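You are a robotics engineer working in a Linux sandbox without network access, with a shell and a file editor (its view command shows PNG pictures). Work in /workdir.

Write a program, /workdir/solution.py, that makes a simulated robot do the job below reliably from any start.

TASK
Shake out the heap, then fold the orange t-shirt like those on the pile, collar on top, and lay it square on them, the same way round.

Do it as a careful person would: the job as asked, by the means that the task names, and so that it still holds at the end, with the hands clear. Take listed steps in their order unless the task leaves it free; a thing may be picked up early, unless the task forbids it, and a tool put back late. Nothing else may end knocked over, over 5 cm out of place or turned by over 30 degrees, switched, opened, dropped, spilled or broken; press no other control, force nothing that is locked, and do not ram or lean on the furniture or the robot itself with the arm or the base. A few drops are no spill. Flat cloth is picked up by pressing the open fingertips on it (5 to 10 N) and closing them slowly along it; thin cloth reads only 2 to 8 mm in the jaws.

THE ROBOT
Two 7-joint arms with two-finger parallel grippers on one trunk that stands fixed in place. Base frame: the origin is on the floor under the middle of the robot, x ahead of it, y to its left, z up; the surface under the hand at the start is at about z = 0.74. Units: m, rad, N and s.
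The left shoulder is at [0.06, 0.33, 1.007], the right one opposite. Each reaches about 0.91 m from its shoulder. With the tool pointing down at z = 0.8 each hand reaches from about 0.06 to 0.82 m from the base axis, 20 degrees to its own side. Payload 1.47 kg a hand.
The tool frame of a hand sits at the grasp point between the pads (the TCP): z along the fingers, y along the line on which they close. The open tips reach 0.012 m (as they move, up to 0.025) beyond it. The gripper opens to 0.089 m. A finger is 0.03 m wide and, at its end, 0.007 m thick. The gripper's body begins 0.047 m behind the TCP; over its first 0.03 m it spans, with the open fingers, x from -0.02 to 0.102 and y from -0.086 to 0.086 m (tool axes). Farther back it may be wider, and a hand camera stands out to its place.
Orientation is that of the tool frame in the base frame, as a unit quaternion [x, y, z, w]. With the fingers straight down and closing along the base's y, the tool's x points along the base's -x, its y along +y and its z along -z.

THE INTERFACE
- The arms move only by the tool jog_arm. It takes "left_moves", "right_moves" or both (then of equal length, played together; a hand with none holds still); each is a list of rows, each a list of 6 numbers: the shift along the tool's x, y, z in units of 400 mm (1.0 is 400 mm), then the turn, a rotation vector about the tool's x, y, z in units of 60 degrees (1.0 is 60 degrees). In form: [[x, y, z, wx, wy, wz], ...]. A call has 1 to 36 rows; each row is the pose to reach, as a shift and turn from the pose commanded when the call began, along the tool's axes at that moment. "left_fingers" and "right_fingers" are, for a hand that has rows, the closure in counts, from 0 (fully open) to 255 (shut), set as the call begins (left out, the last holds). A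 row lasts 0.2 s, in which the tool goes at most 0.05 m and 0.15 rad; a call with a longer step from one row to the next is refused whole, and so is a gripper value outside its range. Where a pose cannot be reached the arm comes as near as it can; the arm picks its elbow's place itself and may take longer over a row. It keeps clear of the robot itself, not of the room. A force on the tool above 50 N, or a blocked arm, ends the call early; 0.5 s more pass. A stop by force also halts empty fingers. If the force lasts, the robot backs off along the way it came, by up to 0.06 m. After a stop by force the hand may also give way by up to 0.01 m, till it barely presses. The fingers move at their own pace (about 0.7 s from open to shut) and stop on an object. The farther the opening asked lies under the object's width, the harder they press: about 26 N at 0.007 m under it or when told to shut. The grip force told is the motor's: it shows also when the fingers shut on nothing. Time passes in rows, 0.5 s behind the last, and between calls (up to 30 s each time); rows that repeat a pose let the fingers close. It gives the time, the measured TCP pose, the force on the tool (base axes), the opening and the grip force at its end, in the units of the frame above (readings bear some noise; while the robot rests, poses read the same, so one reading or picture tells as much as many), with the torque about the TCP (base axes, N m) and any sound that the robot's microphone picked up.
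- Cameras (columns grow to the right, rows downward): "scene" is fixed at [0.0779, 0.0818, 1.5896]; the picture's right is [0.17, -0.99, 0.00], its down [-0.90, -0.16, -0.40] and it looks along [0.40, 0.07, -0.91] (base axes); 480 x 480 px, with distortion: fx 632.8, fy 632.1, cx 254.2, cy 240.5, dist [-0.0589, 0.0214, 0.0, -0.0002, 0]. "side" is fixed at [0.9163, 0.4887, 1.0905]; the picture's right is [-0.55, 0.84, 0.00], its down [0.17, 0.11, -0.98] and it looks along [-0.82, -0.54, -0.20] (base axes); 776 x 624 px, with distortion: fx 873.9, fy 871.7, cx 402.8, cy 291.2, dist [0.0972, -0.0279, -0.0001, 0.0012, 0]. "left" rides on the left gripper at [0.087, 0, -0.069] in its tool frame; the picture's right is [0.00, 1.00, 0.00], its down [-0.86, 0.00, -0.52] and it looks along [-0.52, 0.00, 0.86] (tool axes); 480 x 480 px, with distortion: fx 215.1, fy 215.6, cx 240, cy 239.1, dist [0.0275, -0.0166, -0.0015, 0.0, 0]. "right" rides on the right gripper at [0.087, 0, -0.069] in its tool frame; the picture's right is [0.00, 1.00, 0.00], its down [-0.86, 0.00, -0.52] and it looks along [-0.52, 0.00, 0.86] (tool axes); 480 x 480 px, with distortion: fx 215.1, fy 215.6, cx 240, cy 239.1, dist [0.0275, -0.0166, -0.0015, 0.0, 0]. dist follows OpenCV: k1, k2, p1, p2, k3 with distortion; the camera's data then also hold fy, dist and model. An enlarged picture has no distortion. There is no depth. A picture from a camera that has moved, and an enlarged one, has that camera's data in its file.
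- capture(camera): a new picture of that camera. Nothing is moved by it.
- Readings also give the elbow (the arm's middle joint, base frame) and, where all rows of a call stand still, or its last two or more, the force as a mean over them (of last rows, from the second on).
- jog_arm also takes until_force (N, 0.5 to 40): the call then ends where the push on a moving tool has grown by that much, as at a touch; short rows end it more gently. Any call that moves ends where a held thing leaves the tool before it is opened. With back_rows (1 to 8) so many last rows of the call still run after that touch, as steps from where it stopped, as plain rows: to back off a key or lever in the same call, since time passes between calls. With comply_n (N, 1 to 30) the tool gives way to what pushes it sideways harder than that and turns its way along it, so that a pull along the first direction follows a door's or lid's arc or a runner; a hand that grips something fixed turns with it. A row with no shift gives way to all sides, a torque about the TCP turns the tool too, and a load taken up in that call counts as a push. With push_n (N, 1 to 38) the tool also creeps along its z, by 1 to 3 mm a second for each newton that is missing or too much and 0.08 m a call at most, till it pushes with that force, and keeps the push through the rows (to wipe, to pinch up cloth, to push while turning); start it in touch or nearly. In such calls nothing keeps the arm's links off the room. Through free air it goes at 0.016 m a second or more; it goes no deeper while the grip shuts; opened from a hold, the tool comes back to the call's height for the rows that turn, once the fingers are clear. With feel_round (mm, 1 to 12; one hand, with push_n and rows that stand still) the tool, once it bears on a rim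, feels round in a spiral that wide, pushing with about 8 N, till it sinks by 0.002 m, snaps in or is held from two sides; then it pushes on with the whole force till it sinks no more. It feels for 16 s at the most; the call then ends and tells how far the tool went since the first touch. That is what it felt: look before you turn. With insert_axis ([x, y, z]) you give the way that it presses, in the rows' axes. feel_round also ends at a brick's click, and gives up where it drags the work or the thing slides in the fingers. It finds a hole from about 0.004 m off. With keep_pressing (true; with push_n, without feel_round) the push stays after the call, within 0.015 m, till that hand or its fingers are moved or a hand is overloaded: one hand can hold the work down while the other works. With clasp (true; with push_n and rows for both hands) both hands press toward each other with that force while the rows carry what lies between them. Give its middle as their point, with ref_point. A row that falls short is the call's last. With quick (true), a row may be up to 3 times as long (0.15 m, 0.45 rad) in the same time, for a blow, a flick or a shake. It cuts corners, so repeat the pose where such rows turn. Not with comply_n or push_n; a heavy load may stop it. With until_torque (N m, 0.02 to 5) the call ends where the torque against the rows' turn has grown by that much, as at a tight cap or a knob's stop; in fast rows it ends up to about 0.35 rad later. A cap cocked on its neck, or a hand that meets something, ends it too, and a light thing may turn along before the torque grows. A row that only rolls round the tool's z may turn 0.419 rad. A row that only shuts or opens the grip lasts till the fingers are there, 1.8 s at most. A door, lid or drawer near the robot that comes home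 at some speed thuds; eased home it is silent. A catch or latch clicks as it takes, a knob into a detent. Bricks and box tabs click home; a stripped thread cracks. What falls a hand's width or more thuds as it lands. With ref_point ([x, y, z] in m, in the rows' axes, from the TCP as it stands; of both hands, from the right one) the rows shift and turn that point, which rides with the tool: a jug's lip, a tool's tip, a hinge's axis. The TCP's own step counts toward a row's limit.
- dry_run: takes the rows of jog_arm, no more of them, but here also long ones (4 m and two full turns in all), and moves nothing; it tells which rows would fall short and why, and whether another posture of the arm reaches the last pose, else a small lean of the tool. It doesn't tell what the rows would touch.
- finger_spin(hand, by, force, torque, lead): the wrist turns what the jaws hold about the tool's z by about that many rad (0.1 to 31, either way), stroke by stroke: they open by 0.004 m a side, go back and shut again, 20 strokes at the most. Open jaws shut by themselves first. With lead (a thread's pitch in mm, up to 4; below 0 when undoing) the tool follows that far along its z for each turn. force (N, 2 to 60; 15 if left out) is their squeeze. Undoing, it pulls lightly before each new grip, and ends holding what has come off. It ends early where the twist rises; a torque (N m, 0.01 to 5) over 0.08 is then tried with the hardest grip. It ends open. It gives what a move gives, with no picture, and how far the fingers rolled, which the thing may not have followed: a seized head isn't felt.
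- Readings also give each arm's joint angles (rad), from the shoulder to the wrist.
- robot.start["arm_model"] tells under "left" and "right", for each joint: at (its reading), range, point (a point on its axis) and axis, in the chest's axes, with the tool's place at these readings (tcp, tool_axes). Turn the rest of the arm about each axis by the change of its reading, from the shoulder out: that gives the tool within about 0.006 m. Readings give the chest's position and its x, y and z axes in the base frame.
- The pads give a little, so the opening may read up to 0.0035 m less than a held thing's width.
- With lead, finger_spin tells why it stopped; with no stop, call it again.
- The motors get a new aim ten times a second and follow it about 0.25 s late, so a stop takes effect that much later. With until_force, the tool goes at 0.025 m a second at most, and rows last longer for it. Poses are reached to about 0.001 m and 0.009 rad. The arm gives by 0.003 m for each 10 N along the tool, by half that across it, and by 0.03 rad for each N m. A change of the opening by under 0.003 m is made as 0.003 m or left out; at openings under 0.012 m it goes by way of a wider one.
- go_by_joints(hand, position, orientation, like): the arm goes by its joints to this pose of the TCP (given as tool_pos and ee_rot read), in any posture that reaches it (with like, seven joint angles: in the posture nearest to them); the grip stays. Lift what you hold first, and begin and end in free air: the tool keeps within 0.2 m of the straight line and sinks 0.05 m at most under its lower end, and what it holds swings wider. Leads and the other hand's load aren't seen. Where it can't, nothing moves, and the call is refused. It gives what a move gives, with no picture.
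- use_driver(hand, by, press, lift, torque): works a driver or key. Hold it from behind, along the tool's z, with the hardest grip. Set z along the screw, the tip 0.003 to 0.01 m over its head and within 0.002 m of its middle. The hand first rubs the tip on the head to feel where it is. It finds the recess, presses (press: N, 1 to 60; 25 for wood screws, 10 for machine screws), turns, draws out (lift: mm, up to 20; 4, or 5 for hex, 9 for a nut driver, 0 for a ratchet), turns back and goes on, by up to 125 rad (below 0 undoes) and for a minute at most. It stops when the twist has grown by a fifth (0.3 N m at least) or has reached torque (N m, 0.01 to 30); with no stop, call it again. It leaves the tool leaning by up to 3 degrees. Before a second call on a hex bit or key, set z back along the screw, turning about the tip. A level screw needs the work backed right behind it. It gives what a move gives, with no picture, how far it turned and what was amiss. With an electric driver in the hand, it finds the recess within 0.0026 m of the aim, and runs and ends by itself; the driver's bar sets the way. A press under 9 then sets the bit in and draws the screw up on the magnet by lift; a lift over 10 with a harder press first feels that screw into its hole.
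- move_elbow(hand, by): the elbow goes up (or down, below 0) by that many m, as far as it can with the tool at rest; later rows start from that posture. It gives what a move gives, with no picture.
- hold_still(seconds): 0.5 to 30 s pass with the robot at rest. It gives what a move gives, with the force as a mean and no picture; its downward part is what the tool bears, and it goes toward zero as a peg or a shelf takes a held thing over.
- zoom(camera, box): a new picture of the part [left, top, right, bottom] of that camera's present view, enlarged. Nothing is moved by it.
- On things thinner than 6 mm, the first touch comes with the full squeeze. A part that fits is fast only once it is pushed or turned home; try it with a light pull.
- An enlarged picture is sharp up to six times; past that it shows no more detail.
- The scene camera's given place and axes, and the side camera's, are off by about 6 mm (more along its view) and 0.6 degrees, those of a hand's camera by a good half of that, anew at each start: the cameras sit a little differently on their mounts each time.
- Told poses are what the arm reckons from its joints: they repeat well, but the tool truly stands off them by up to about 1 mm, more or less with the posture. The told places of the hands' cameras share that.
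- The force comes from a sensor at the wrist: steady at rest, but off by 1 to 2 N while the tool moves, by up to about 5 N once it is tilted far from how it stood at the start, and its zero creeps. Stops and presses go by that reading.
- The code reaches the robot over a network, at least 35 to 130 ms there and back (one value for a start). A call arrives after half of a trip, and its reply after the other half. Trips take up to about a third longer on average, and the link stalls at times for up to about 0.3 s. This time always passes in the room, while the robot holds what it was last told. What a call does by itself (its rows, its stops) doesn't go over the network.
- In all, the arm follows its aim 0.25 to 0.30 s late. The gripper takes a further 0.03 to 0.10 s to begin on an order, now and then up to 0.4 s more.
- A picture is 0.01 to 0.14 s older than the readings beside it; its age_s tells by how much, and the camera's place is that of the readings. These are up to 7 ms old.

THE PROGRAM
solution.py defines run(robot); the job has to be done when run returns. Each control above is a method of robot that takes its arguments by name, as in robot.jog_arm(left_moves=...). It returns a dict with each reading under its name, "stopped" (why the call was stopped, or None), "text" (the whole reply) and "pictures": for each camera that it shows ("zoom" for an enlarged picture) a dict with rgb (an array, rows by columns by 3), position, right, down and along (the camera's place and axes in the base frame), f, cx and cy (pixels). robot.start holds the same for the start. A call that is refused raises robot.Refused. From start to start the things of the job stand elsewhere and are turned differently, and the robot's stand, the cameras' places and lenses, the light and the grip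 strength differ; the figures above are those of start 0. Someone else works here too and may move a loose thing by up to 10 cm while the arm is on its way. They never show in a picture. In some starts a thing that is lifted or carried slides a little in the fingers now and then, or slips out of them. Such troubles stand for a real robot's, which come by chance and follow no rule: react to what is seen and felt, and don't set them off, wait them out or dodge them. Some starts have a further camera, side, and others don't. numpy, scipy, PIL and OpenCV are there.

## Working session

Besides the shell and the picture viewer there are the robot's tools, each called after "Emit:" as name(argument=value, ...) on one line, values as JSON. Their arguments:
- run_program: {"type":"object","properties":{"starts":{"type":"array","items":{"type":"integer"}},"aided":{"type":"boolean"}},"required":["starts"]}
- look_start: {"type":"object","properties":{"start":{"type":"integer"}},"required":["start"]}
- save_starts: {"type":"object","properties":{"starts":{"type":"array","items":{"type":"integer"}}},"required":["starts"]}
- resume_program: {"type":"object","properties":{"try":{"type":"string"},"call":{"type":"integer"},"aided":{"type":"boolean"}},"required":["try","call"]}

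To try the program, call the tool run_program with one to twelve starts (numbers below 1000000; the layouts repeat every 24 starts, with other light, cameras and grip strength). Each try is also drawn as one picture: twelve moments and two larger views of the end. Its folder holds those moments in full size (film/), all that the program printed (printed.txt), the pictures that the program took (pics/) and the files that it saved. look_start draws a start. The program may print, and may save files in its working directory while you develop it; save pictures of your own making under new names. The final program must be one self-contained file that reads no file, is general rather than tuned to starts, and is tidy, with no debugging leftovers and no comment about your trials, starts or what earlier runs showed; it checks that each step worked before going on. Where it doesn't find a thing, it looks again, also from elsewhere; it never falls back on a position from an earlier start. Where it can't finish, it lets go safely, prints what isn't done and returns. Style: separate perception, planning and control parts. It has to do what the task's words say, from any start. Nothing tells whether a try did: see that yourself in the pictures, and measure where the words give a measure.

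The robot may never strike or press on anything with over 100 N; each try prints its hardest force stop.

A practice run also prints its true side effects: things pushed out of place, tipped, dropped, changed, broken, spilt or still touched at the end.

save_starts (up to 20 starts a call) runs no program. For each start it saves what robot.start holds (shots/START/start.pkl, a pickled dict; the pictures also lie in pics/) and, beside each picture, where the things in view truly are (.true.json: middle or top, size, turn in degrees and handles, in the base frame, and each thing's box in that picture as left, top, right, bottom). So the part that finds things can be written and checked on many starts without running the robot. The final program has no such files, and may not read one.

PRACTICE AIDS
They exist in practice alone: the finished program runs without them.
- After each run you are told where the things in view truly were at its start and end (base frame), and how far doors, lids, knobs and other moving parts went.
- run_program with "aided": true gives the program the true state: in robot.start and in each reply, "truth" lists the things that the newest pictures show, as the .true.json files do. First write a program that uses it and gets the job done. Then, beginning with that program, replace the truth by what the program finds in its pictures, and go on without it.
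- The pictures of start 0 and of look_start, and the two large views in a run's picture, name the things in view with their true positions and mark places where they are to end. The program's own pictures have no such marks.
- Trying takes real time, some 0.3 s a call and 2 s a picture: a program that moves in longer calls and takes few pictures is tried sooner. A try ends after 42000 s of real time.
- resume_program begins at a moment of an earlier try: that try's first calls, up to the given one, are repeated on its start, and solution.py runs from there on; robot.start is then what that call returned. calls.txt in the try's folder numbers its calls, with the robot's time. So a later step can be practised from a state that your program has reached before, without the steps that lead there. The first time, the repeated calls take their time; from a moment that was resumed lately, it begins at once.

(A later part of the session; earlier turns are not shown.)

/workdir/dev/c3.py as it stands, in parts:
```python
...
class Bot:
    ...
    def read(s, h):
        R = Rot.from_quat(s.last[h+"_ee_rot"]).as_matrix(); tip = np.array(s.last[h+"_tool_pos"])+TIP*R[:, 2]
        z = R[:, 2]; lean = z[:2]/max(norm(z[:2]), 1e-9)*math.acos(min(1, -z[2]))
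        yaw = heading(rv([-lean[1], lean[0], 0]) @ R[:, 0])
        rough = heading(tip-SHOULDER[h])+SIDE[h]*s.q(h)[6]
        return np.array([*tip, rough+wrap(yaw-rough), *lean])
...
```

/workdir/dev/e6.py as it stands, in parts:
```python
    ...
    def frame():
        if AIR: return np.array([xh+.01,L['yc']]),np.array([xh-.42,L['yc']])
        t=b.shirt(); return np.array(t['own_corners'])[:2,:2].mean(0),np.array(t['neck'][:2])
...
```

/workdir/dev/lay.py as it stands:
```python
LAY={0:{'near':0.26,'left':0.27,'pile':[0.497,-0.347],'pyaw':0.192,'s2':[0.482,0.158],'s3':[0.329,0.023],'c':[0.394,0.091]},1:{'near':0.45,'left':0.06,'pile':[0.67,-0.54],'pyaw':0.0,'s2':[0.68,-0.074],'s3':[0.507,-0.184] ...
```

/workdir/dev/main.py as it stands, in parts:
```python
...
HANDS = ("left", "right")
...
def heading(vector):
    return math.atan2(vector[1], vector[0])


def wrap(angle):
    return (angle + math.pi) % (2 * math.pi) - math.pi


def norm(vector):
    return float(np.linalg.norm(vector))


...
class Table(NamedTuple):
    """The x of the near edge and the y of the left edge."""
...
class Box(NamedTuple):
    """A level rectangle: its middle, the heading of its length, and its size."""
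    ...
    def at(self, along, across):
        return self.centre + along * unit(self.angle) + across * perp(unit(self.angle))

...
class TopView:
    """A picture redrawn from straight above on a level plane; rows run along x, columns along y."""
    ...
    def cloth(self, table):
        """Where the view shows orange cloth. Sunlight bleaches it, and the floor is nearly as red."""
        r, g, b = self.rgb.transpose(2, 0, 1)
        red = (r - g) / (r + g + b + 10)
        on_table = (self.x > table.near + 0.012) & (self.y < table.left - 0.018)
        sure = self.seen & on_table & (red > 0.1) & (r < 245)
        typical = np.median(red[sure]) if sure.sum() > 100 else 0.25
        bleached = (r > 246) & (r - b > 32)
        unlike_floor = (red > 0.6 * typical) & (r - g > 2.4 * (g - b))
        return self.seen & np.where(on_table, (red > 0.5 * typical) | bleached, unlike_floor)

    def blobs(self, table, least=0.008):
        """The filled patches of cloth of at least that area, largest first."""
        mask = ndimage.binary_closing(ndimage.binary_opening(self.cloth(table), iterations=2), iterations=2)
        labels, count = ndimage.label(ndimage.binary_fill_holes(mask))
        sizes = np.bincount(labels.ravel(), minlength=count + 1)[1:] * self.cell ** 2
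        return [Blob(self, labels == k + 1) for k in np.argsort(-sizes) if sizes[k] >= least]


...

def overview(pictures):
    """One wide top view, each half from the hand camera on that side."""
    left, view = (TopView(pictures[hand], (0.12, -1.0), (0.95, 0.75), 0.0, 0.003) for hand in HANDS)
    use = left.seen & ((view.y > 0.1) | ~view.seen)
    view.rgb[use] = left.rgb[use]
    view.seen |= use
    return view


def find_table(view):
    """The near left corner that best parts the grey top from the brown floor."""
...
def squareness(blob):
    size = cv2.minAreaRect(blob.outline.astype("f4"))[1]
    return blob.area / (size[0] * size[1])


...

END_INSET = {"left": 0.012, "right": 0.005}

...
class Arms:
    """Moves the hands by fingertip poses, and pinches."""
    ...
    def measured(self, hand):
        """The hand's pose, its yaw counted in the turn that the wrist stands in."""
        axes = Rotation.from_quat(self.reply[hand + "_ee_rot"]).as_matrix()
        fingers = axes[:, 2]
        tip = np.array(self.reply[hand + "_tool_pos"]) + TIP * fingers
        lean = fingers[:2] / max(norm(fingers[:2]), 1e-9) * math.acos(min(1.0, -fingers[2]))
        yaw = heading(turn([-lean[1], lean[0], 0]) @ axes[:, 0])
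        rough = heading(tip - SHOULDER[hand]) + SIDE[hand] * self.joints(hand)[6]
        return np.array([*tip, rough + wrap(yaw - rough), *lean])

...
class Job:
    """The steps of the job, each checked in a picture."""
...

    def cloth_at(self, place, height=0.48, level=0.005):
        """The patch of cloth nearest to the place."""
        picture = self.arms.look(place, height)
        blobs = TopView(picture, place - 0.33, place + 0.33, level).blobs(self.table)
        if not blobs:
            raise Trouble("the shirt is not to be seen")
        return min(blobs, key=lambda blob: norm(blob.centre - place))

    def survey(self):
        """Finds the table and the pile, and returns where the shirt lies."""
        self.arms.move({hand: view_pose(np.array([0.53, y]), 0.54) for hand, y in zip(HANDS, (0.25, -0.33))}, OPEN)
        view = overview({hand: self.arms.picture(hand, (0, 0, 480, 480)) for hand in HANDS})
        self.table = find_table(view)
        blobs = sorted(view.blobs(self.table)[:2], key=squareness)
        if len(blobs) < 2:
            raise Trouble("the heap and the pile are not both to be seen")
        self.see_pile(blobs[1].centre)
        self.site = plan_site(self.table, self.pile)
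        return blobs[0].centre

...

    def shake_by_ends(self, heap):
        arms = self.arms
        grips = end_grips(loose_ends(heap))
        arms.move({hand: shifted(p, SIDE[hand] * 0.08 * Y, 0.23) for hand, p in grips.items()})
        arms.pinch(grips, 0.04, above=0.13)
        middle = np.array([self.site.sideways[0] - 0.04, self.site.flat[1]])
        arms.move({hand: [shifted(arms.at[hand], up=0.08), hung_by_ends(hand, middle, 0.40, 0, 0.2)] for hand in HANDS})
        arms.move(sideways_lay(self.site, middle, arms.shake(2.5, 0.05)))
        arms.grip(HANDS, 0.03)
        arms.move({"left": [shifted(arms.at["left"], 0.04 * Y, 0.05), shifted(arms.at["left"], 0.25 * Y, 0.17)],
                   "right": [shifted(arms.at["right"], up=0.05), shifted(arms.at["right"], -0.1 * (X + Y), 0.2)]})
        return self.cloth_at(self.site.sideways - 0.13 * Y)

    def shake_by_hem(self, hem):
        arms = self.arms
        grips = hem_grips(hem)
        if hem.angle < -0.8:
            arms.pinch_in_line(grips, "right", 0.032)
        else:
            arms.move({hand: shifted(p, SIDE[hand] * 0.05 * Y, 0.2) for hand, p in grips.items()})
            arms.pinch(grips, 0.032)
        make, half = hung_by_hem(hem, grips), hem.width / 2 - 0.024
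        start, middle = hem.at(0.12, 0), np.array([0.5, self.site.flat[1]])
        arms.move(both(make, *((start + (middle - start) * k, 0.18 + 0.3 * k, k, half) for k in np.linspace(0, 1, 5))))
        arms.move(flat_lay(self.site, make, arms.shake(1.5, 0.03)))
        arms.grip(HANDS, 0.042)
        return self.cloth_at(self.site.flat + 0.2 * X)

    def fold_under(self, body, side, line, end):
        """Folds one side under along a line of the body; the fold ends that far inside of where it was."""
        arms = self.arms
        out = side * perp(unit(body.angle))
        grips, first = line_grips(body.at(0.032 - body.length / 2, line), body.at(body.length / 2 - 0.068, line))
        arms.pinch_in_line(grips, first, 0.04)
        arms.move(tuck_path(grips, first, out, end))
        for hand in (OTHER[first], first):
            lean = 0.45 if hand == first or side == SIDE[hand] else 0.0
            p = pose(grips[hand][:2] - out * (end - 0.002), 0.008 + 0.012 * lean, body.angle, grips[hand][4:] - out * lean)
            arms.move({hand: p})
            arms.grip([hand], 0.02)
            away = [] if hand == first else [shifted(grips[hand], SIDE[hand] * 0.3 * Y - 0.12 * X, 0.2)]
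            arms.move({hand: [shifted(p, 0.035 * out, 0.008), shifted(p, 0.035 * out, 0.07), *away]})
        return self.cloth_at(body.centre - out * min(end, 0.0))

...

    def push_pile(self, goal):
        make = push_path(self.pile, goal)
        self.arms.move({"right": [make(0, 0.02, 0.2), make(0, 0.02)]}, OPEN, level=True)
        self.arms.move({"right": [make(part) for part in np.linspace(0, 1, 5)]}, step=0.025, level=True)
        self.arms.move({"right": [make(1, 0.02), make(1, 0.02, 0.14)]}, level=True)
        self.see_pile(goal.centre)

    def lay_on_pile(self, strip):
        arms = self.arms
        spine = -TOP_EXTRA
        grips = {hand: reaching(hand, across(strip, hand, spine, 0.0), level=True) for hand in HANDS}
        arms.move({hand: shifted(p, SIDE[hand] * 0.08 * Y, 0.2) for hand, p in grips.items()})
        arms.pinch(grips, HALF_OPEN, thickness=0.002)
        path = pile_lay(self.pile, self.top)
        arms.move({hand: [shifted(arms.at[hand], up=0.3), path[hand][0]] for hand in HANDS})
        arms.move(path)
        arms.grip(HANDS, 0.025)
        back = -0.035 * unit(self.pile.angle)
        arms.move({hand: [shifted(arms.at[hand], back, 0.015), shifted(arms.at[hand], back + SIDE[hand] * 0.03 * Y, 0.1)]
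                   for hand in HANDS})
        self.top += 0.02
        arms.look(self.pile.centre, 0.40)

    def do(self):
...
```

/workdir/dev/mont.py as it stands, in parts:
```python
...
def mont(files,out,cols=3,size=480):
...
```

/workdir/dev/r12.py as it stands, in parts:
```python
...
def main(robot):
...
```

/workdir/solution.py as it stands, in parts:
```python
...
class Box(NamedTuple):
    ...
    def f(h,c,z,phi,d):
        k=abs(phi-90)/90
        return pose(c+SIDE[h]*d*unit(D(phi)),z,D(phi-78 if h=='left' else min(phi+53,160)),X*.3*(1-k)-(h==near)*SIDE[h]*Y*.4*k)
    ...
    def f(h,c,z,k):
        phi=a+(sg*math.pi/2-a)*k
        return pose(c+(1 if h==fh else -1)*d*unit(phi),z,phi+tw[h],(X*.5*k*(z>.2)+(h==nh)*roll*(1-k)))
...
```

```bash
cd /workdir && cat dev/lay.py dev/ov.py dev/mont.py dev/pk.py; python3 dev/t2.py
```

```text
LAY={0:{'near':0.26,'left':0.27,'pile':[0.497,-0.347],'pyaw':0.192,'s2':[0.482,0.158],'s3':[0.329,0.023],'c':[0.394,0.091]},1:{'near':0.45,'left':0.06,'pile':[0.67,-0.54],'pyaw':0.0,'s2':[0.68,-0.074],'s3':[0.507,-0.184],'c':[0.583,-0.126]},2:{'near':0.35,'left':0.12,'pile':[0.553,-0.487],'pyaw':-0.506,'s2':[0.583,-0.015],'s3':[0.4,-0.107],'c':[0.481,-0.057]},3:{'near':0.3,'left':0.11,'pile':[0.52,-0.49],'pyaw':0.0,'s2':[0.596,-0.022],'s3':[0.425,-0.134],'c':[0.5,-0.076]},4:{'near':0.22,'left':0.11,'pile':[0.415,-0.535],'pyaw':0.279,'s2':[0.469,-0.023],'s3':[0.31,-0.152],'c':[0.378,-0.086]},5:{'near':0.4,'left':0.22,'pile':[0.62,-0.38],'pyaw':0.0,'s2':[0.722,0.157],'s3':[0.569,0.022],'c':[0.634,0.09]},6:{'near':0.4,'left':0.12,'pile':[0.578,-0.485],'pyaw':-0.035,'s2':[0.655,-0.033],'s3':[0.454,-0.066],'c':[0.545,-0.043]},7:{'near':0.22,'left':0.12,'pile':[0.435,-0.423],'pyaw':-0.175,'s2':[0.544,-0.047],'s3':[0.341,-0.07],'c':[0.434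,-0.052]},8:{'near':0.3,'left':0.12,'pile':[0.52,-0.48],'pyaw':0.0,'s2':[0.619,-0.017],'s3':[0.436,-0.107],'c':[0.517,-0.058]},9:{'near':0.26,'left':0.16,'pile':[0.494,-0.485],'pyaw':-0.052,'s2':[0.514,0.113],'s3':[0.357,-0.016],'c':[0.424,0.049]},10:{'near':0.35,'left':0.07,'pile':[0.565,-0.483],'pyaw':0.297,'s2':[0.696,-0.024],'s3':[0.537,-0.153],'c':[0.605,-0.088]},11:{'near':0.4,'left':0.12,'pile':[0.651,-0.478],'pyaw':-0.297,'s2':[0.698,0.059],'s3':[0.519,-0.04],'c':[0.598,0.012]},12:{'near':0.3,'left':0.06,'pile':[0.524,-0.505],'pyaw':-0.471,'s2':[0.652,-0.015],'s3':[0.463,-0.09],'c':[0.547,-0.048]},13:{'near':0.3,'left':0.12,'pile':[0.551,-0.483],'pyaw':-0.419,'s2':[0.582,0.004],'s3':[0.458,-0.158],'c':[0.509,-0.079]},14:{'near':0.31,'left':0.11,'pile':[0.509,-0.467],'pyaw':-0.297,'s2':[0.57,-0.062],'s3':[0.375,-0.122],'c':[0.463,-0.087]},15:{'near':0.4,'left':0.21,'pile':[0.62,-0.39],'pyaw':0.0,'s2':[0.695,0.151],'s3':[0.562,-0.004],'c':[0.617,0.073]},16:{'near':0.25,'left':0.17,'pile':[0.497,-0.404],'pyaw':0.262,'s2':[0.571,0.106],'s3':[0.4,-0.006],'c':[0.475,0.053]},17:{'near':0.3,'left':0.01,'pile':[0.493,-0.583],'pyaw':-0.105,'s2':[0.538,-0.044],'s3':[0.385,-0.179],'c':[0.45,-0.111]},18:{'near':0.3,'left':0.02,'pile':[0.534,-0.53],'pyaw':0.332,'s2':[0.504,-0.077],'s3':[0.329,-0.182],'c':[0.406,-0.127]},19:{'near':0.4,'left':0.51,'pile':[0.622,-0.086],'pyaw':0.279,'s2':[0.688,0.453],'s3':[0.537,0.316],'c':[0.601,0.385]},20:{'near':0.25,'left':0.04,'pile':[0.435,-0.588],'pyaw':0.279,'s2':[0.503,-0.1],'s3':[0.31,-0.168],'c':[0.396,-0.129]},21:{'near':0.35,'left':0.01,'pile':[0.601,-0.629],'pyaw':0.035,'s2':[0.573,-0.076],'s3':[0.398,-0.18],'c':[0.475,-0.125]},22:{'near':0.4,'left':0.06,'pile':[0.63,-0.511],'pyaw':-0.14,'s2':[0.726,-0.092],'s3':[0.541,-0.178],'c':[0.623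,-0.131]},23:{'near':0.25,'left':0.06,'pile':[0.567,-0.474],'pyaw':0.105,'s2':[0.463,-0.039],'s3':[0.318,-0.184],'c':[0.379,-0.111]}}
import pickle,sys,numpy as np,cv2
sys.path.insert(0,'/workdir/dev')
from geo import *; from mont import mont
def ov(f,half=0.32,res=0.001,c=None,mark=True):
    p,t=pickle.load(open(f,'rb'))
    h=[x for x in (t or []) if x['name']=='orange t-shirt']
    if c is None: c=h[0]['centre']
    im=ortho(p,c[0]-half,c[0]+half,c[1]-half,c[1]+half,res,0.745)[...,::-1].copy()
    if h and mark:
        for n,q in zip(('h0','h1','s2','s3','n'),h[0]['own_corners']+[h[0]['neck']]):
            q=(int((c[1]+half-q[1])/res),int((c[0]+half-q[0])/res)); cv2.circle(im,q,3,(0,255,0),-1); cv2.putText(im,n,q,0,.6,(0,255,0),1)
    cv2.putText(im,f.split('/')[-2][4:]+' '+f.split('/')[-1][:-4],(4,18),0,.6,(0,255,255),2)
    return im
if __name__=='__main__':
    mont([ov(f) for f in sys.argv[3:]],'/workdir/view/m.png',int(sys.argv[1]),int(sys.argv[2]))
import sys,cv2,numpy as np,os
def mont(files,out,cols=3,size=480):
    ims=[]
    for f in files:
        im=cv2.imread(f) if isinstance(f,str) else f
        k=size/max(im.shape[:2]); im=cv2.resize(im,None,fx=k,fy=k,interpolation=cv2.INTER_AREA if k<1 else cv2.INTER_CUBIC)
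        c=np.zeros((size,size,3),np.uint8); c[:im.shape[0],:im.shape[1]]=im[:size,:size]
        if isinstance(f,str): cv2.putText(c,os.path.basename(f)[:-4],(4,16),0,0.55,(0,255,255),2)
        ims.append(c)
    cols=min(cols,len(ims))
    while len(ims)%cols: ims.append(np.zeros_like(ims[0]))
    cv2.imwrite(out,np.vstack([np.hstack(ims[i:i+cols]) for i in range(0,len(ims),cols)]))
if __name__=='__main__':
    mont(sys.argv[3:],'/workdir/view/m.png',int(sys.argv[1]),int(sys.argv[2]))
import sys,pickle,cv2
sys.path.insert(0,'/workdir/dev'); from mont import mont
ims=[]
for f in sys.argv[3:]:
    p,t=pickle.load(open(f,'rb')); im=p['rgb'][...,::-1].copy(); cv2.putText(im,f.split('/')[-2][4:]+' '+f.split('/')[-1][:-4],(4,22),0,.8,(0,255,255),2); ims.append(im)
mont(ims,'/workdir/view/m.png',int(sys.argv[1]),int(sys.argv[2]))
0 L [-0.003 -0.008] 0 R [0.001 0.003] 0 [0. 0.]
1 L [-0.002 -0.006] 0 R [0.004 0.   ] -1 [0.12 0.  ]
11 L [-0.004 -0.006] -1 R [-0.  0.] -1 [0. 0.]
14 L [-0.016 -0.005] -1 R [-0.001  0.002] 0 [0. 0.]
2 L [-0.054 -0.049] 17 R [0.003 0.001] -1 [0. 0.]
21 L [-0.006 -0.006] 0 R [0.001 0.003] -1 [0. 0.]
22 L [-0.004 -0.009] 0 R [ 0.003 -0.002] -1 [0.26 0.  ]
4 L [-0.002 -0.003] 1 R [0.004 0.006] -1 [0. 0.]
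5 L [-0.001 -0.009] 0 R [-0.002 -0.   ] 0 [0. 0.]
8 L [-0.003 -0.007] 1 R [ 0.001 -0.001] -1 [0. 0.]
13 1 (array([-0.001, -0.001]), -3.01, 0.311) 0.305  0.101
13 2 (array([ 0.001, -0.009]), 3.11, 0.294) 0.281 [-0.014 -0.004] 0.137
16 1 (array([-0.   ,  0.005]), -3.05, 0.305) 0.309  0.096
16 2 (array([-0.002,  0.005]), -3.11, 0.298) 0.308 [-0.01  -0.004] 0.135
14 1 (array([-0.001,  0.001]), 3.12, 0.308) 0.303  0.095
14 2 (array([ 0.005, -0.003]), -3.1, 0.286) 0.294 [-0.014 -0.011] 0.137
6 1 (array([ 0.006, -0.001]), -3.01, 0.309) 0.304  0.096
6 2 (array([ 0.006, -0.009]), 3.12, 0.308) 0.296 [-0.003  0.003] 0.134
```

```bash
cd /workdir && cat > /tmp/v.py <<'E'
import sys,pickle
sys.path.insert(0,'/workdir/dev')
from main import *; from lay import LAY; from mont import mont
ims=[]
for n in (2,14,21):
    L=LAY[n]; p,t=pickle.load(open(f'/workdir/runs/015_start{n}/heap.pkl','rb')); c=np.array(L['c']); T=Table(L['near'],L['left'])
    v=TopView(p,c-.2,c+.2,.003); m=v.cloth(T)
    ims.append(v.rgb[::-1,::-1,::-1].astype('u1').copy()); 
    ims.append(np.dstack([m[::-1,::-1].astype('u1')*255]*3))
    s=np.array(L['s2']); i,j=((s-(c-.2))*1000).astype(int); print(n,[v.rgb[i-k,j-k//2].round() for k in (-20,0,5,10,20,30,40)])
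mont(ims[0::2]+ims[1::2],'/workdir/view/m.png',3,400)
E
python3 /tmp/v.py
```

```text
2 [array([238., 239., 244.], dtype=float32), array([254., 217., 169.], dtype=float32), array([255., 225., 177.], dtype=float32), array([252., 222., 172.], dtype=float32), array([255., 227., 178.], dtype=float32), array([254., 254., 250.], dtype=float32), array([255., 207., 160.], dtype=float32)]
14 [array([157., 183., 210.], dtype=float32), array([219., 121., 103.], dtype=float32), array([219., 120., 105.], dtype=float32), array([232., 132., 112.], dtype=float32), array([213., 109.,  92.], dtype=float32), array([203., 100.,  84.], dtype=float32), array([241., 158., 142.], dtype=float32)]
21 [array([104., 109., 120.], dtype=float32), array([187.,  84.,  63.], dtype=float32), array([186.,  81.,  60.], dtype=float32), array([178.,  73.,  53.], dtype=float32), array([159.,  61.,  42.], dtype=float32), array([184.,  97.,  79.], dtype=float32), array([186.,  87.,  68.], dtype=float32)]
```

View /workdir/view/m.png

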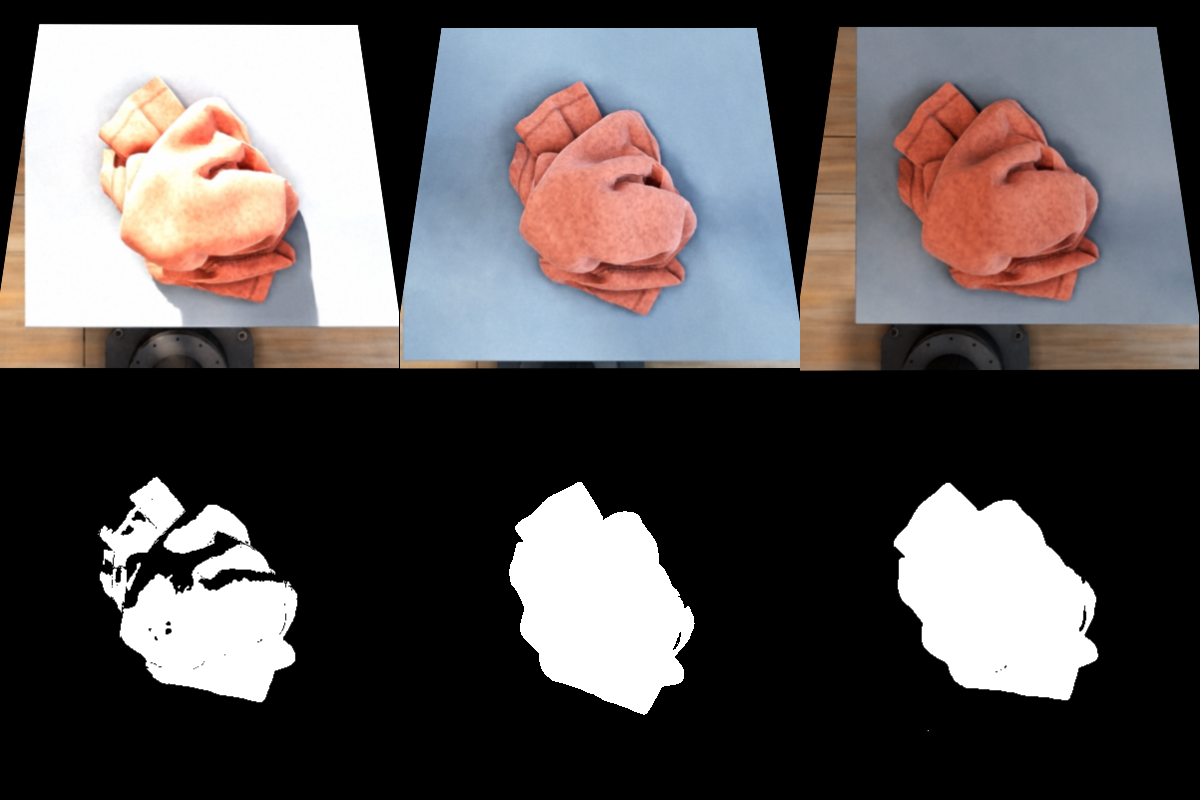

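```bash
cd /workdir && python3 - <<'E'
s=open('dev/main.py').read()
s=s.replace("bleached = (r > 246) & (r - b > 32)","bleached = (r > 200) & (r - b > np.interp(r, (200, 250), (60, 32)))")
s=s.replace('END_INSET = {"left": 0.012, "right": 0.005}','END_INSET = {"left": 0.018, "right": 0.005}')
open('dev/main.py','w').write(s)
E
python3 dev/t2.py | head -10
cat > /tmp/v.py <<'E'
import sys,pickle,glob
sys.path.insert(0,'/workdir/dev')
from main import *; from lay import LAY; from mont import mont
for n in range(24):
    d=glob.glob(f'/workdir/runs/01[23]_start{n}')[0]; L=LAY[n]
    v=overview({h:pickle.load(open(f'{d}/w{h}.pkl','rb'))[0] for h in HANDS}); T=find_table(v); B=sorted(v.blobs(T)[:2],key=squareness)
    print(n,np.round([T.near-L['near'],T.left-L['left']],3),len(v.blobs(T)),[(np.round(b.centre,2).tolist(),round(b.area,3),round(squareness(b),2)) for b in B])
E
python3 /tmp/v.py; cat runs/015_start2/printed.txt | head; ls runs/015_start2; head -c 1500 runs/015_start2/calls.txt; ls shots
```

```text
0 L [-0.005 -0.002] 0 R [0.001 0.003] 0 [0. 0.]
1 L [-0.004  0.   ] 0 R [0.004 0.   ] -1 [0.1 0. ]
11 L [-0.006 -0.   ] -1 R [-0.  0.] -1 [0. 0.]
14 L [-0.017  0.001] -1 R [-0.001  0.002] 0 [0. 0.]
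2 L [-0.006 -0.   ] -3 R [0.003 0.001] -1 [0. 0.]
21 L [-0.008  0.   ] 0 R [0.001 0.003] -1 [0. 0.]
22 L [-0.005 -0.003] 0 R [ 0.003 -0.002] -1 [0.24 0.  ]
4 L [-0.004  0.003] 1 R [0.004 0.006] -1 [0. 0.]
5 L [-0.002 -0.003] 0 R [-0.002 -0.   ] 0 [0. 0.]
8 L [-0.004 -0.001] 1 R [ 0.001 -0.001] -1 [0. 0.]
0 [-0.008  0.002] 2 [([0.4, 0.09], 0.029, 0.76), ([0.5, -0.35], 0.045, 0.93)]
1 [0.003 0.008] 2 [([0.59, -0.12], 0.032, 0.76), ([0.71, -0.5], 0.046, 0.93)]
2 [ 0.004 -0.001] 2 [([0.48, -0.05], 0.031, 0.71), ([0.55, -0.49], 0.046, 0.89)]
3 [0.    0.009] 2 [([0.51, -0.06], 0.033, 0.75), ([0.5, -0.53], 0.044, 0.93)]
4 [-0.025  0.009] 2 [([0.38, -0.06], 0.034, 0.77), ([0.41, -0.54], 0.044, 0.93)]
5 [ 0.008 -0.005] 2 [([0.65, 0.09], 0.029, 0.75), ([0.64, -0.45], 0.045, 0.93)]
6 [ 0.005 -0.007] 2 [([0.56, -0.03], 0.035, 0.76), ([0.59, -0.5], 0.046, 0.95)]
7 [-0.016 -0.004] 2 [([0.44, -0.04], 0.033, 0.76), ([0.43, -0.43], 0.043, 0.92)]
8 [ 0.    -0.004] 2 [([0.52, -0.04], 0.034, 0.74), ([0.54, -0.48], 0.045, 0.94)]
9 [-0.017  0.013] 2 [([0.42, 0.05], 0.03, 0.75), ([0.48, -0.49], 0.043, 0.95)]
10 [-0.005 -0.005] 2 [([0.61, -0.08], 0.032, 0.76), ([0.57, -0.5], 0.044, 0.94)]
11 [ 0.005 -0.001] 2 [([0.6, 0.01], 0.031, 0.74), ([0.66, -0.49], 0.045, 0.93)]
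12 [0.    0.011] 2 [([0.55, -0.03], 0.034, 0.75), ([0.52, -0.51], 0.045, 0.94)]
13 [ 0.    -0.007] 2 [([0.51, -0.07], 0.032, 0.76), ([0.55, -0.49], 0.044, 0.93)]
14 [-0.019  0.006] 2 [([0.46, -0.08], 0.032, 0.76), ([0.5, -0.47], 0.042, 0.93)]
15 [0.005 0.005] 2 [([0.62, 0.07], 0.03, 0.76), ([0.63, -0.46], 0.044, 0.94)]
16 [-0.001  0.   ] 2 [([0.48, 0.05], 0.029, 0.74), ([0.5, -0.41], 0.043, 0.93)]
17 [0.    0.004] 2 [([0.45, -0.1], 0.033, 0.74), ([0.49, -0.6], 0.044, 0.93)]
18 [0. 0.] 2 [([0.41, -0.12], 0.033, 0.75), ([0.54, -0.55], 0.045, 0.94)]
19 [0.005 0.014] 3 [([0.61, 0.4], 0.032, 0.76), ([0.63, -0.07], 0.047, 0.91)]
20 [0.005 0.028] 2 [([0.4, -0.12], 0.033, 0.74), ([0.43, -0.61], 0.045, 0.93)]
21 [-0.002  0.01 ] 2 [([0.48, -0.11], 0.033, 0.74), ([0.6, -0.65], 0.045, 0.94)]
22 [0.002 0.005] 2 [([0.63, -0.12], 0.032, 0.76), ([0.64, -0.52], 0.045, 0.93)]
23 [0.002 0.002] 2 [([0.38, -0.1], 0.032, 0.76), ([0.57, -0.48], 0.043, 0.93)]
calls.txt
film
film.png
hang5.pkl
heap.pkl
log.txt
p0.pkl
p1.pkl
pics
printed.txt
solution.py
1 5.3 s jog_arm
2 5.4 s zoom
3 5.5 s zoom
4 8.6 s jog_arm
5 8.7 s zoom
6 9.8 s jog_arm
7 13.3 s jog_arm
8 13.4 s zoom
9 18.8 s jog_arm
10 22.0 s jog_arm
11 24.2 s jog_arm
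12 28.0 s jog_arm
13 28.1 s zoom
14 31.5 s jog_arm
15 34.1 s jog_arm
16 35.6 s jog_arm
17 37.9 s go_by_joints
18 39.5 s jog_arm
19 42.5 s jog_arm
20 45.1 s jog_arm
21 52.0 s jog_arm
22 53.0 s jog_arm
23 56.0 s jog_arm
24 61.1 s jog_arm
25 63.6 s jog_arm
26 65.0 s jog_arm
27 68.5 s go_by_joints
28 69.8 s jog_arm
29 71.2 s jog_arm
30 73.4 s jog_arm
31 74.6 s jog_arm
32 79.5 s jog_arm
33 82.2 s jog_arm
34 88.2 s jog_arm
35 90.0 s jog_arm
36 93.5 s jog_arm
37 95.8 s jog_arm
38 98.0 s jog_arm
39 100.0 s jog_arm
40 101.5 s jog_arm
41 103.7 s jog_arm
42 104.9 s jog_arm
43 108.9 s jog_arm
44 110.5 s jog_arm
45 111.5 s jog_arm
46 114.8 s jog_arm
47 116.4 s jog_arm
48 117.4 s jog_arm
49 118.8 s jog_arm
50 122.0 s jog_arm
51 124.8 s jog_arm
52 126.4 s jog_arm
53 128.4 s jog_arm
54 129.8 s jog_arm
55 132.8 s jog_arm
56 134.8 s jog_arm
57 137.8 s jog_arm
58 138.8 s jog_arm
59 139.8 s jog_arm
60 142.8 s jog_arm
61 143.6 s jog_arm
62 144.8 s jog_arm
63 146.0 s jog_arm
64 149.2 s jog_arm
65 153.0 s jog_arm
66 155.2 s jog_arm
67 156.7 s go_by_joints
68 158.7 s jog_arm
69 162.7 s jog_arm
70 162.8 s capture
71 166.7 s jog_arm
72 167.7 s jog_arm
73 169.7 s jog_arm
74 172.9 s jog_arm
0
1
10
11
115
12
13
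139
14
15
16
17
18
19
2
20
21
22
23
3
4
43
5
6
67
7
8
9
91
```

```bash
cd /workdir && cat > dev/wrap.py <<'E'


# ================= practice wrapper
import inspect as _inspect, pickle as _pickle, traceback as _tb


def _say(*a):
    with open('log.txt', 'a') as f:
        print(*a, file=f)


def _r(v, n=3):
    return np.round(np.array(v, float), n).tolist()


class _Proxy:
    def __init__(s, robot):
        s._r, s.start, s.Refused, s.n, s.k = robot, robot.start, robot.Refused, 0, 0
        s.side = 'side' in robot.start['pictures']
        s.film = True

    def _where(s):
        names = [f.function for f in _inspect.stack()[2:12] if f.filename == __file__ and not f.function.startswith(('<', '_'))]
        return '/'.join(n for n in names[::-1] if n not in ('run', 'do', 'play', 'call'))

    def snap(s, tag, cams):
        for cam in cams:
            if cam == 'side' and not s.side:
                continue
            s.n += 1
            p = s._r.capture(camera=cam)['pictures'][cam]
            cv2.imwrite(f'{tag}_{cam}.jpg', p['rgb'][..., ::-1])

    def __getattr__(s, name):
        def call(**k):
            w = s._where()
            try:
                r = getattr(s._r, name)(**k)
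            except s._r.Refused as e:
                _say('REFUSED', name, w, str(e)[:200]); raise
            s.n += 1
            if name in ('zoom', 'capture'):
                s.k += 1
                p = r['pictures'].get('zoom') or r['pictures'][k['camera']]
                _pickle.dump((p, r.get('truth')), open(f'v{s.k:02d}.pkl', 'wb'))
                _say(f'{s.n} PIC v{s.k:02d}', w, [(x['name'], _r(x['centre']), _r(x['size']) if 'size' in x else '') for x in r.get('truth') or [] if 'orange' in x['name']])
                return r
            line = f"{s.n} t{r['t']:.0f} {w} {name if name != 'jog_arm' else ''}"
            for h in HANDS:
                if h + '_moves' in k or k.get('hand') == h:
                    q = r[h + '_joint angles']
                    line += f" |{h[0].upper()} {_r(r[h + '_tool_pos'])} F{_r(r[h + '_force'], 0)} g{r[h + '_finger_gap'] * 1000:.1f} q3 {q[2]:.1f} q7 {q[6]:.1f}"
            _say(line)
            if r['stopped'] or 'reach' in r['text'] or 'meet' in r['text']:
                _say('   STOP', r['stopped'], '|', r['text'][:260].replace('\n', ' '))
            if s.film and name == 'jog_arm' and (min(r['left_finger_gap'], r['right_finger_gap']) < 0.03) and 'look' not in w:
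                s.snap(f'f{s.n:03d}', ['scene', 'side'])
            return r
        return call


def _layout(robot):
    j = _r(robot.start['left_joint angles'] + robot.start['right_joint angles'], 2)
    for x in robot.start.get('truth') or []:
        if x['name'] == 'orange t-shirt':
            return min(LAY, key=lambda n: norm(np.array(LAY[n]['c']) - x['centre'][:2]))


def _trace(cls, *names):
    for name in names:
        def make(f, name=name):
            def traced(*a, **k):
                out = f(*a, **k)
                show = out
                if isinstance(out, Blob):
                    show = ('blob', _r(out.centre), round(out.area, 4))
                elif isinstance(out, Box):
                    show = ('box', _r(out.centre), _r(out[1:]))
                _say('  =', name, show, [('box', _r(x.centre), _r(x[1:])) for x in a if isinstance(x, Box)])
                return out
            return traced
        if cls is None:
            globals()[name] = make(globals()[name])
        else:
            setattr(cls, name, make(getattr(cls, name)))


def run(robot):
    n = _layout(robot)
    globals().update(VARIANTS.get(n, {}))
    _say('layout', n, VARIANTS.get(n))
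    _trace(None, *TRACE)
    proxy = _Proxy(robot)
    try:
        EXPERIMENT(proxy)
        _say('END ok')
    except Exception:
        _say('TROUBLE', _tb.format_exc()[-700:])
    try:
        proxy.snap('end', ['scene', 'side'])
    except Exception:
        pass


TRACE = ['find_table', 'plan_site', 'folded_box', 'find_hem', 'flat_shirt', 'squared_box', 'pile_stand']
VARIANTS = {}


def EXPERIMENT(robot):
    Job(robot).do()
E
cat > mk2.sh <<'E'
#!/bin/bash
cat dev/main.py dev/lay.py dev/wrap.py "$@" > solution.py; python3 -m py_compile solution.py
E
chmod +x mk2.sh
cat > dev/fake2.py <<'E'
"""kinematic stand-in with a drawn world: catches python errors and over-long rows in main.py"""
import sys,os,pickle,glob,math,numpy as np,cv2,inspect
sys.path.insert(0,'/workdir/dev'); from fake import Fake; from lay import LAY
sys.path.insert(0,'/workdir'); import solution as S
def shirt(hem,ang,w=.305,l=.43,left=True,right=True,cut=(None,None)):
    B=S.Box(np.array(hem),ang); a=cut[0] or w/2; b=cut[1] or w/2
    P=[(0,a)]+([(l-.17,a),(l-.19,a+.04),(l-.11,a+.08)] if left else [])+[(l-.03,a),(l,.05),(l,-.05),(l-.03,-b)]+([(l-.11,-b-.08),(l-.19,-b-.04),(l-.17,-b)] if right else [])+[(0,-b)]
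    return np.array([B.at(*p) for p in P])
def pile(c,a):
    B=S.Box(np.array(c),a); return np.array([B.at(*p) for p in ((-.11,.09),(.085,.09),(.11,.03),(.11,-.03),(.085,-.09),(-.11,-.09))])
class F(Fake):
    def __init__(s,n):
        super().__init__(n); L=LAY[n%24]; s.pile=(L['pile'],L['pyaw']); s.cloth=None; s.folds=0
    def jog_arm(s,**k):
        r=super().jog_arm(**k); r['stopped']=None
        for h in S.HANDS:
            fr=[f.frame.f_locals['self'] for f in inspect.stack() if f.function=='play']
            if fr:
                p=fr[0].at[h]
        return r
    def zoom(s,camera,box):
        st={f.function:f.frame.f_locals for f in inspect.stack()}
        if 'cloth_at' not in st and 'see_pile' not in st: return super().zoom(camera,box)
        job=(st.get('cloth_at') or st['see_pile'])['self']; L=LAY[s.n%24]
        if 'push_pile' in st: g=st['push_pile']['goal']; s.pile=(g.centre,g.angle)
        if 'fold_under' in st:
            v=st['fold_under']; b=v['body']; s.folds+=1
            y=min(b.centre[1],job.site.strip); s.cloth=shirt((job.site.flat[0],y),0,left=False,right=s.folds==1,cut=(.087,None if s.folds==1 else .087))
        elif 'shake_by_hem' in st: s.cloth=shirt(job.site.flat,0.02)
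        elif 'shake_by_ends' in st: s.cloth=shirt(job.site.sideways,-1.55,l=.32,left=False,right=False)
        elif s.cloth is None:
            a,b=np.array(L['s2']),np.array(L['s3']); B=S.Box((a+b)/2,S.heading(a-b))
            s.cloth=np.array([B.at(*p) for p in ((.105,0),(.07,.05),(0,.08),(-.07,.06),(-.105,0),(-.06,-.05),(0,-.08),(.07,-.05))])
        if 'lay_on_pile' in st: s.cloth=np.zeros((3,2))+5
        from scipy.spatial.transform import Rotation as R
        M=R.from_quat(s.st[camera+'_ee_rot']).as_matrix(); pos=s.st[camera+'_tool_pos']+M@[.087,0,-.069]
        k=480/(box[2]-box[0]); p=dict(position=pos,right=M@[0,1,0],down=M@[-.857,0,-.515],along=M@[-.515,0,.857],f=215*k,cx=(240-box[0])*k,cy=(240-box[1])*k)
        im=np.zeros((480,480,3),'u1')+np.array([110,120,135],'u1')
        for P,z in ((s.cloth,.745),(pile(*s.pile),.785)):
            d=np.c_[P,np.full(len(P),z)]-pos; dz=d@p['along']
            if dz.min()>0.02: cv2.fillPoly(im,[np.c_[d@p['right']/dz*p['f']+p['cx'],d@p['down']/dz*p['f']+p['cy']].round().astype('i4')],(200,95,70))
        p['rgb']=im; return dict(s.st,pictures={'zoom':p})
    def capture(s,camera): return dict(s.st,pictures={camera:s.start['pictures']['scene']})
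def measured(self,hand,orig=S.Arms.measured):
    p=orig(self,hand)
    if hasattr(self,'want'): p[3]=self.want.get(hand,p[3])+S.wrap(p[3]-self.want.get(hand,p[3]))
    return p
if __name__=='__main__':
    os.makedirs('/tmp/f',exist_ok=True); os.chdir('/tmp/f')
    import importlib
    for n in sys.argv[1:]:
        importlib.reload(S); open('log.txt','w'); f=F(int(n)); S.run(f); L=open('log.txt').read()
        print(n,round(f.st['t']),L[L.find('TROUBLE'):][-400:] if 'TROUBLE' in L else 'ok')
E
./mk2.sh && python3 dev/fake2.py 0 1 2 4 14 21
```

```text
0 189 ok
1 168 ok
2 170 ok
4 166 ok
14 186 ok
21 194 ok
```

```bash
cd /workdir && cat > dev/x16.py <<'E'
VARIANTS = {n: dict(HALF_OPEN=0.028) for n in (2, 5, 8, 11, 14, 22)}
E
./mk2.sh dev/x16.py && python3 dev/fake2.py 5 7 8 9 11 13 16 22
```

```text
5 160 ok
7 171 ok
8 158 ok
9 173 ok
11 171 ok
13 169 ok
16 171 ok
22 175 ok
```

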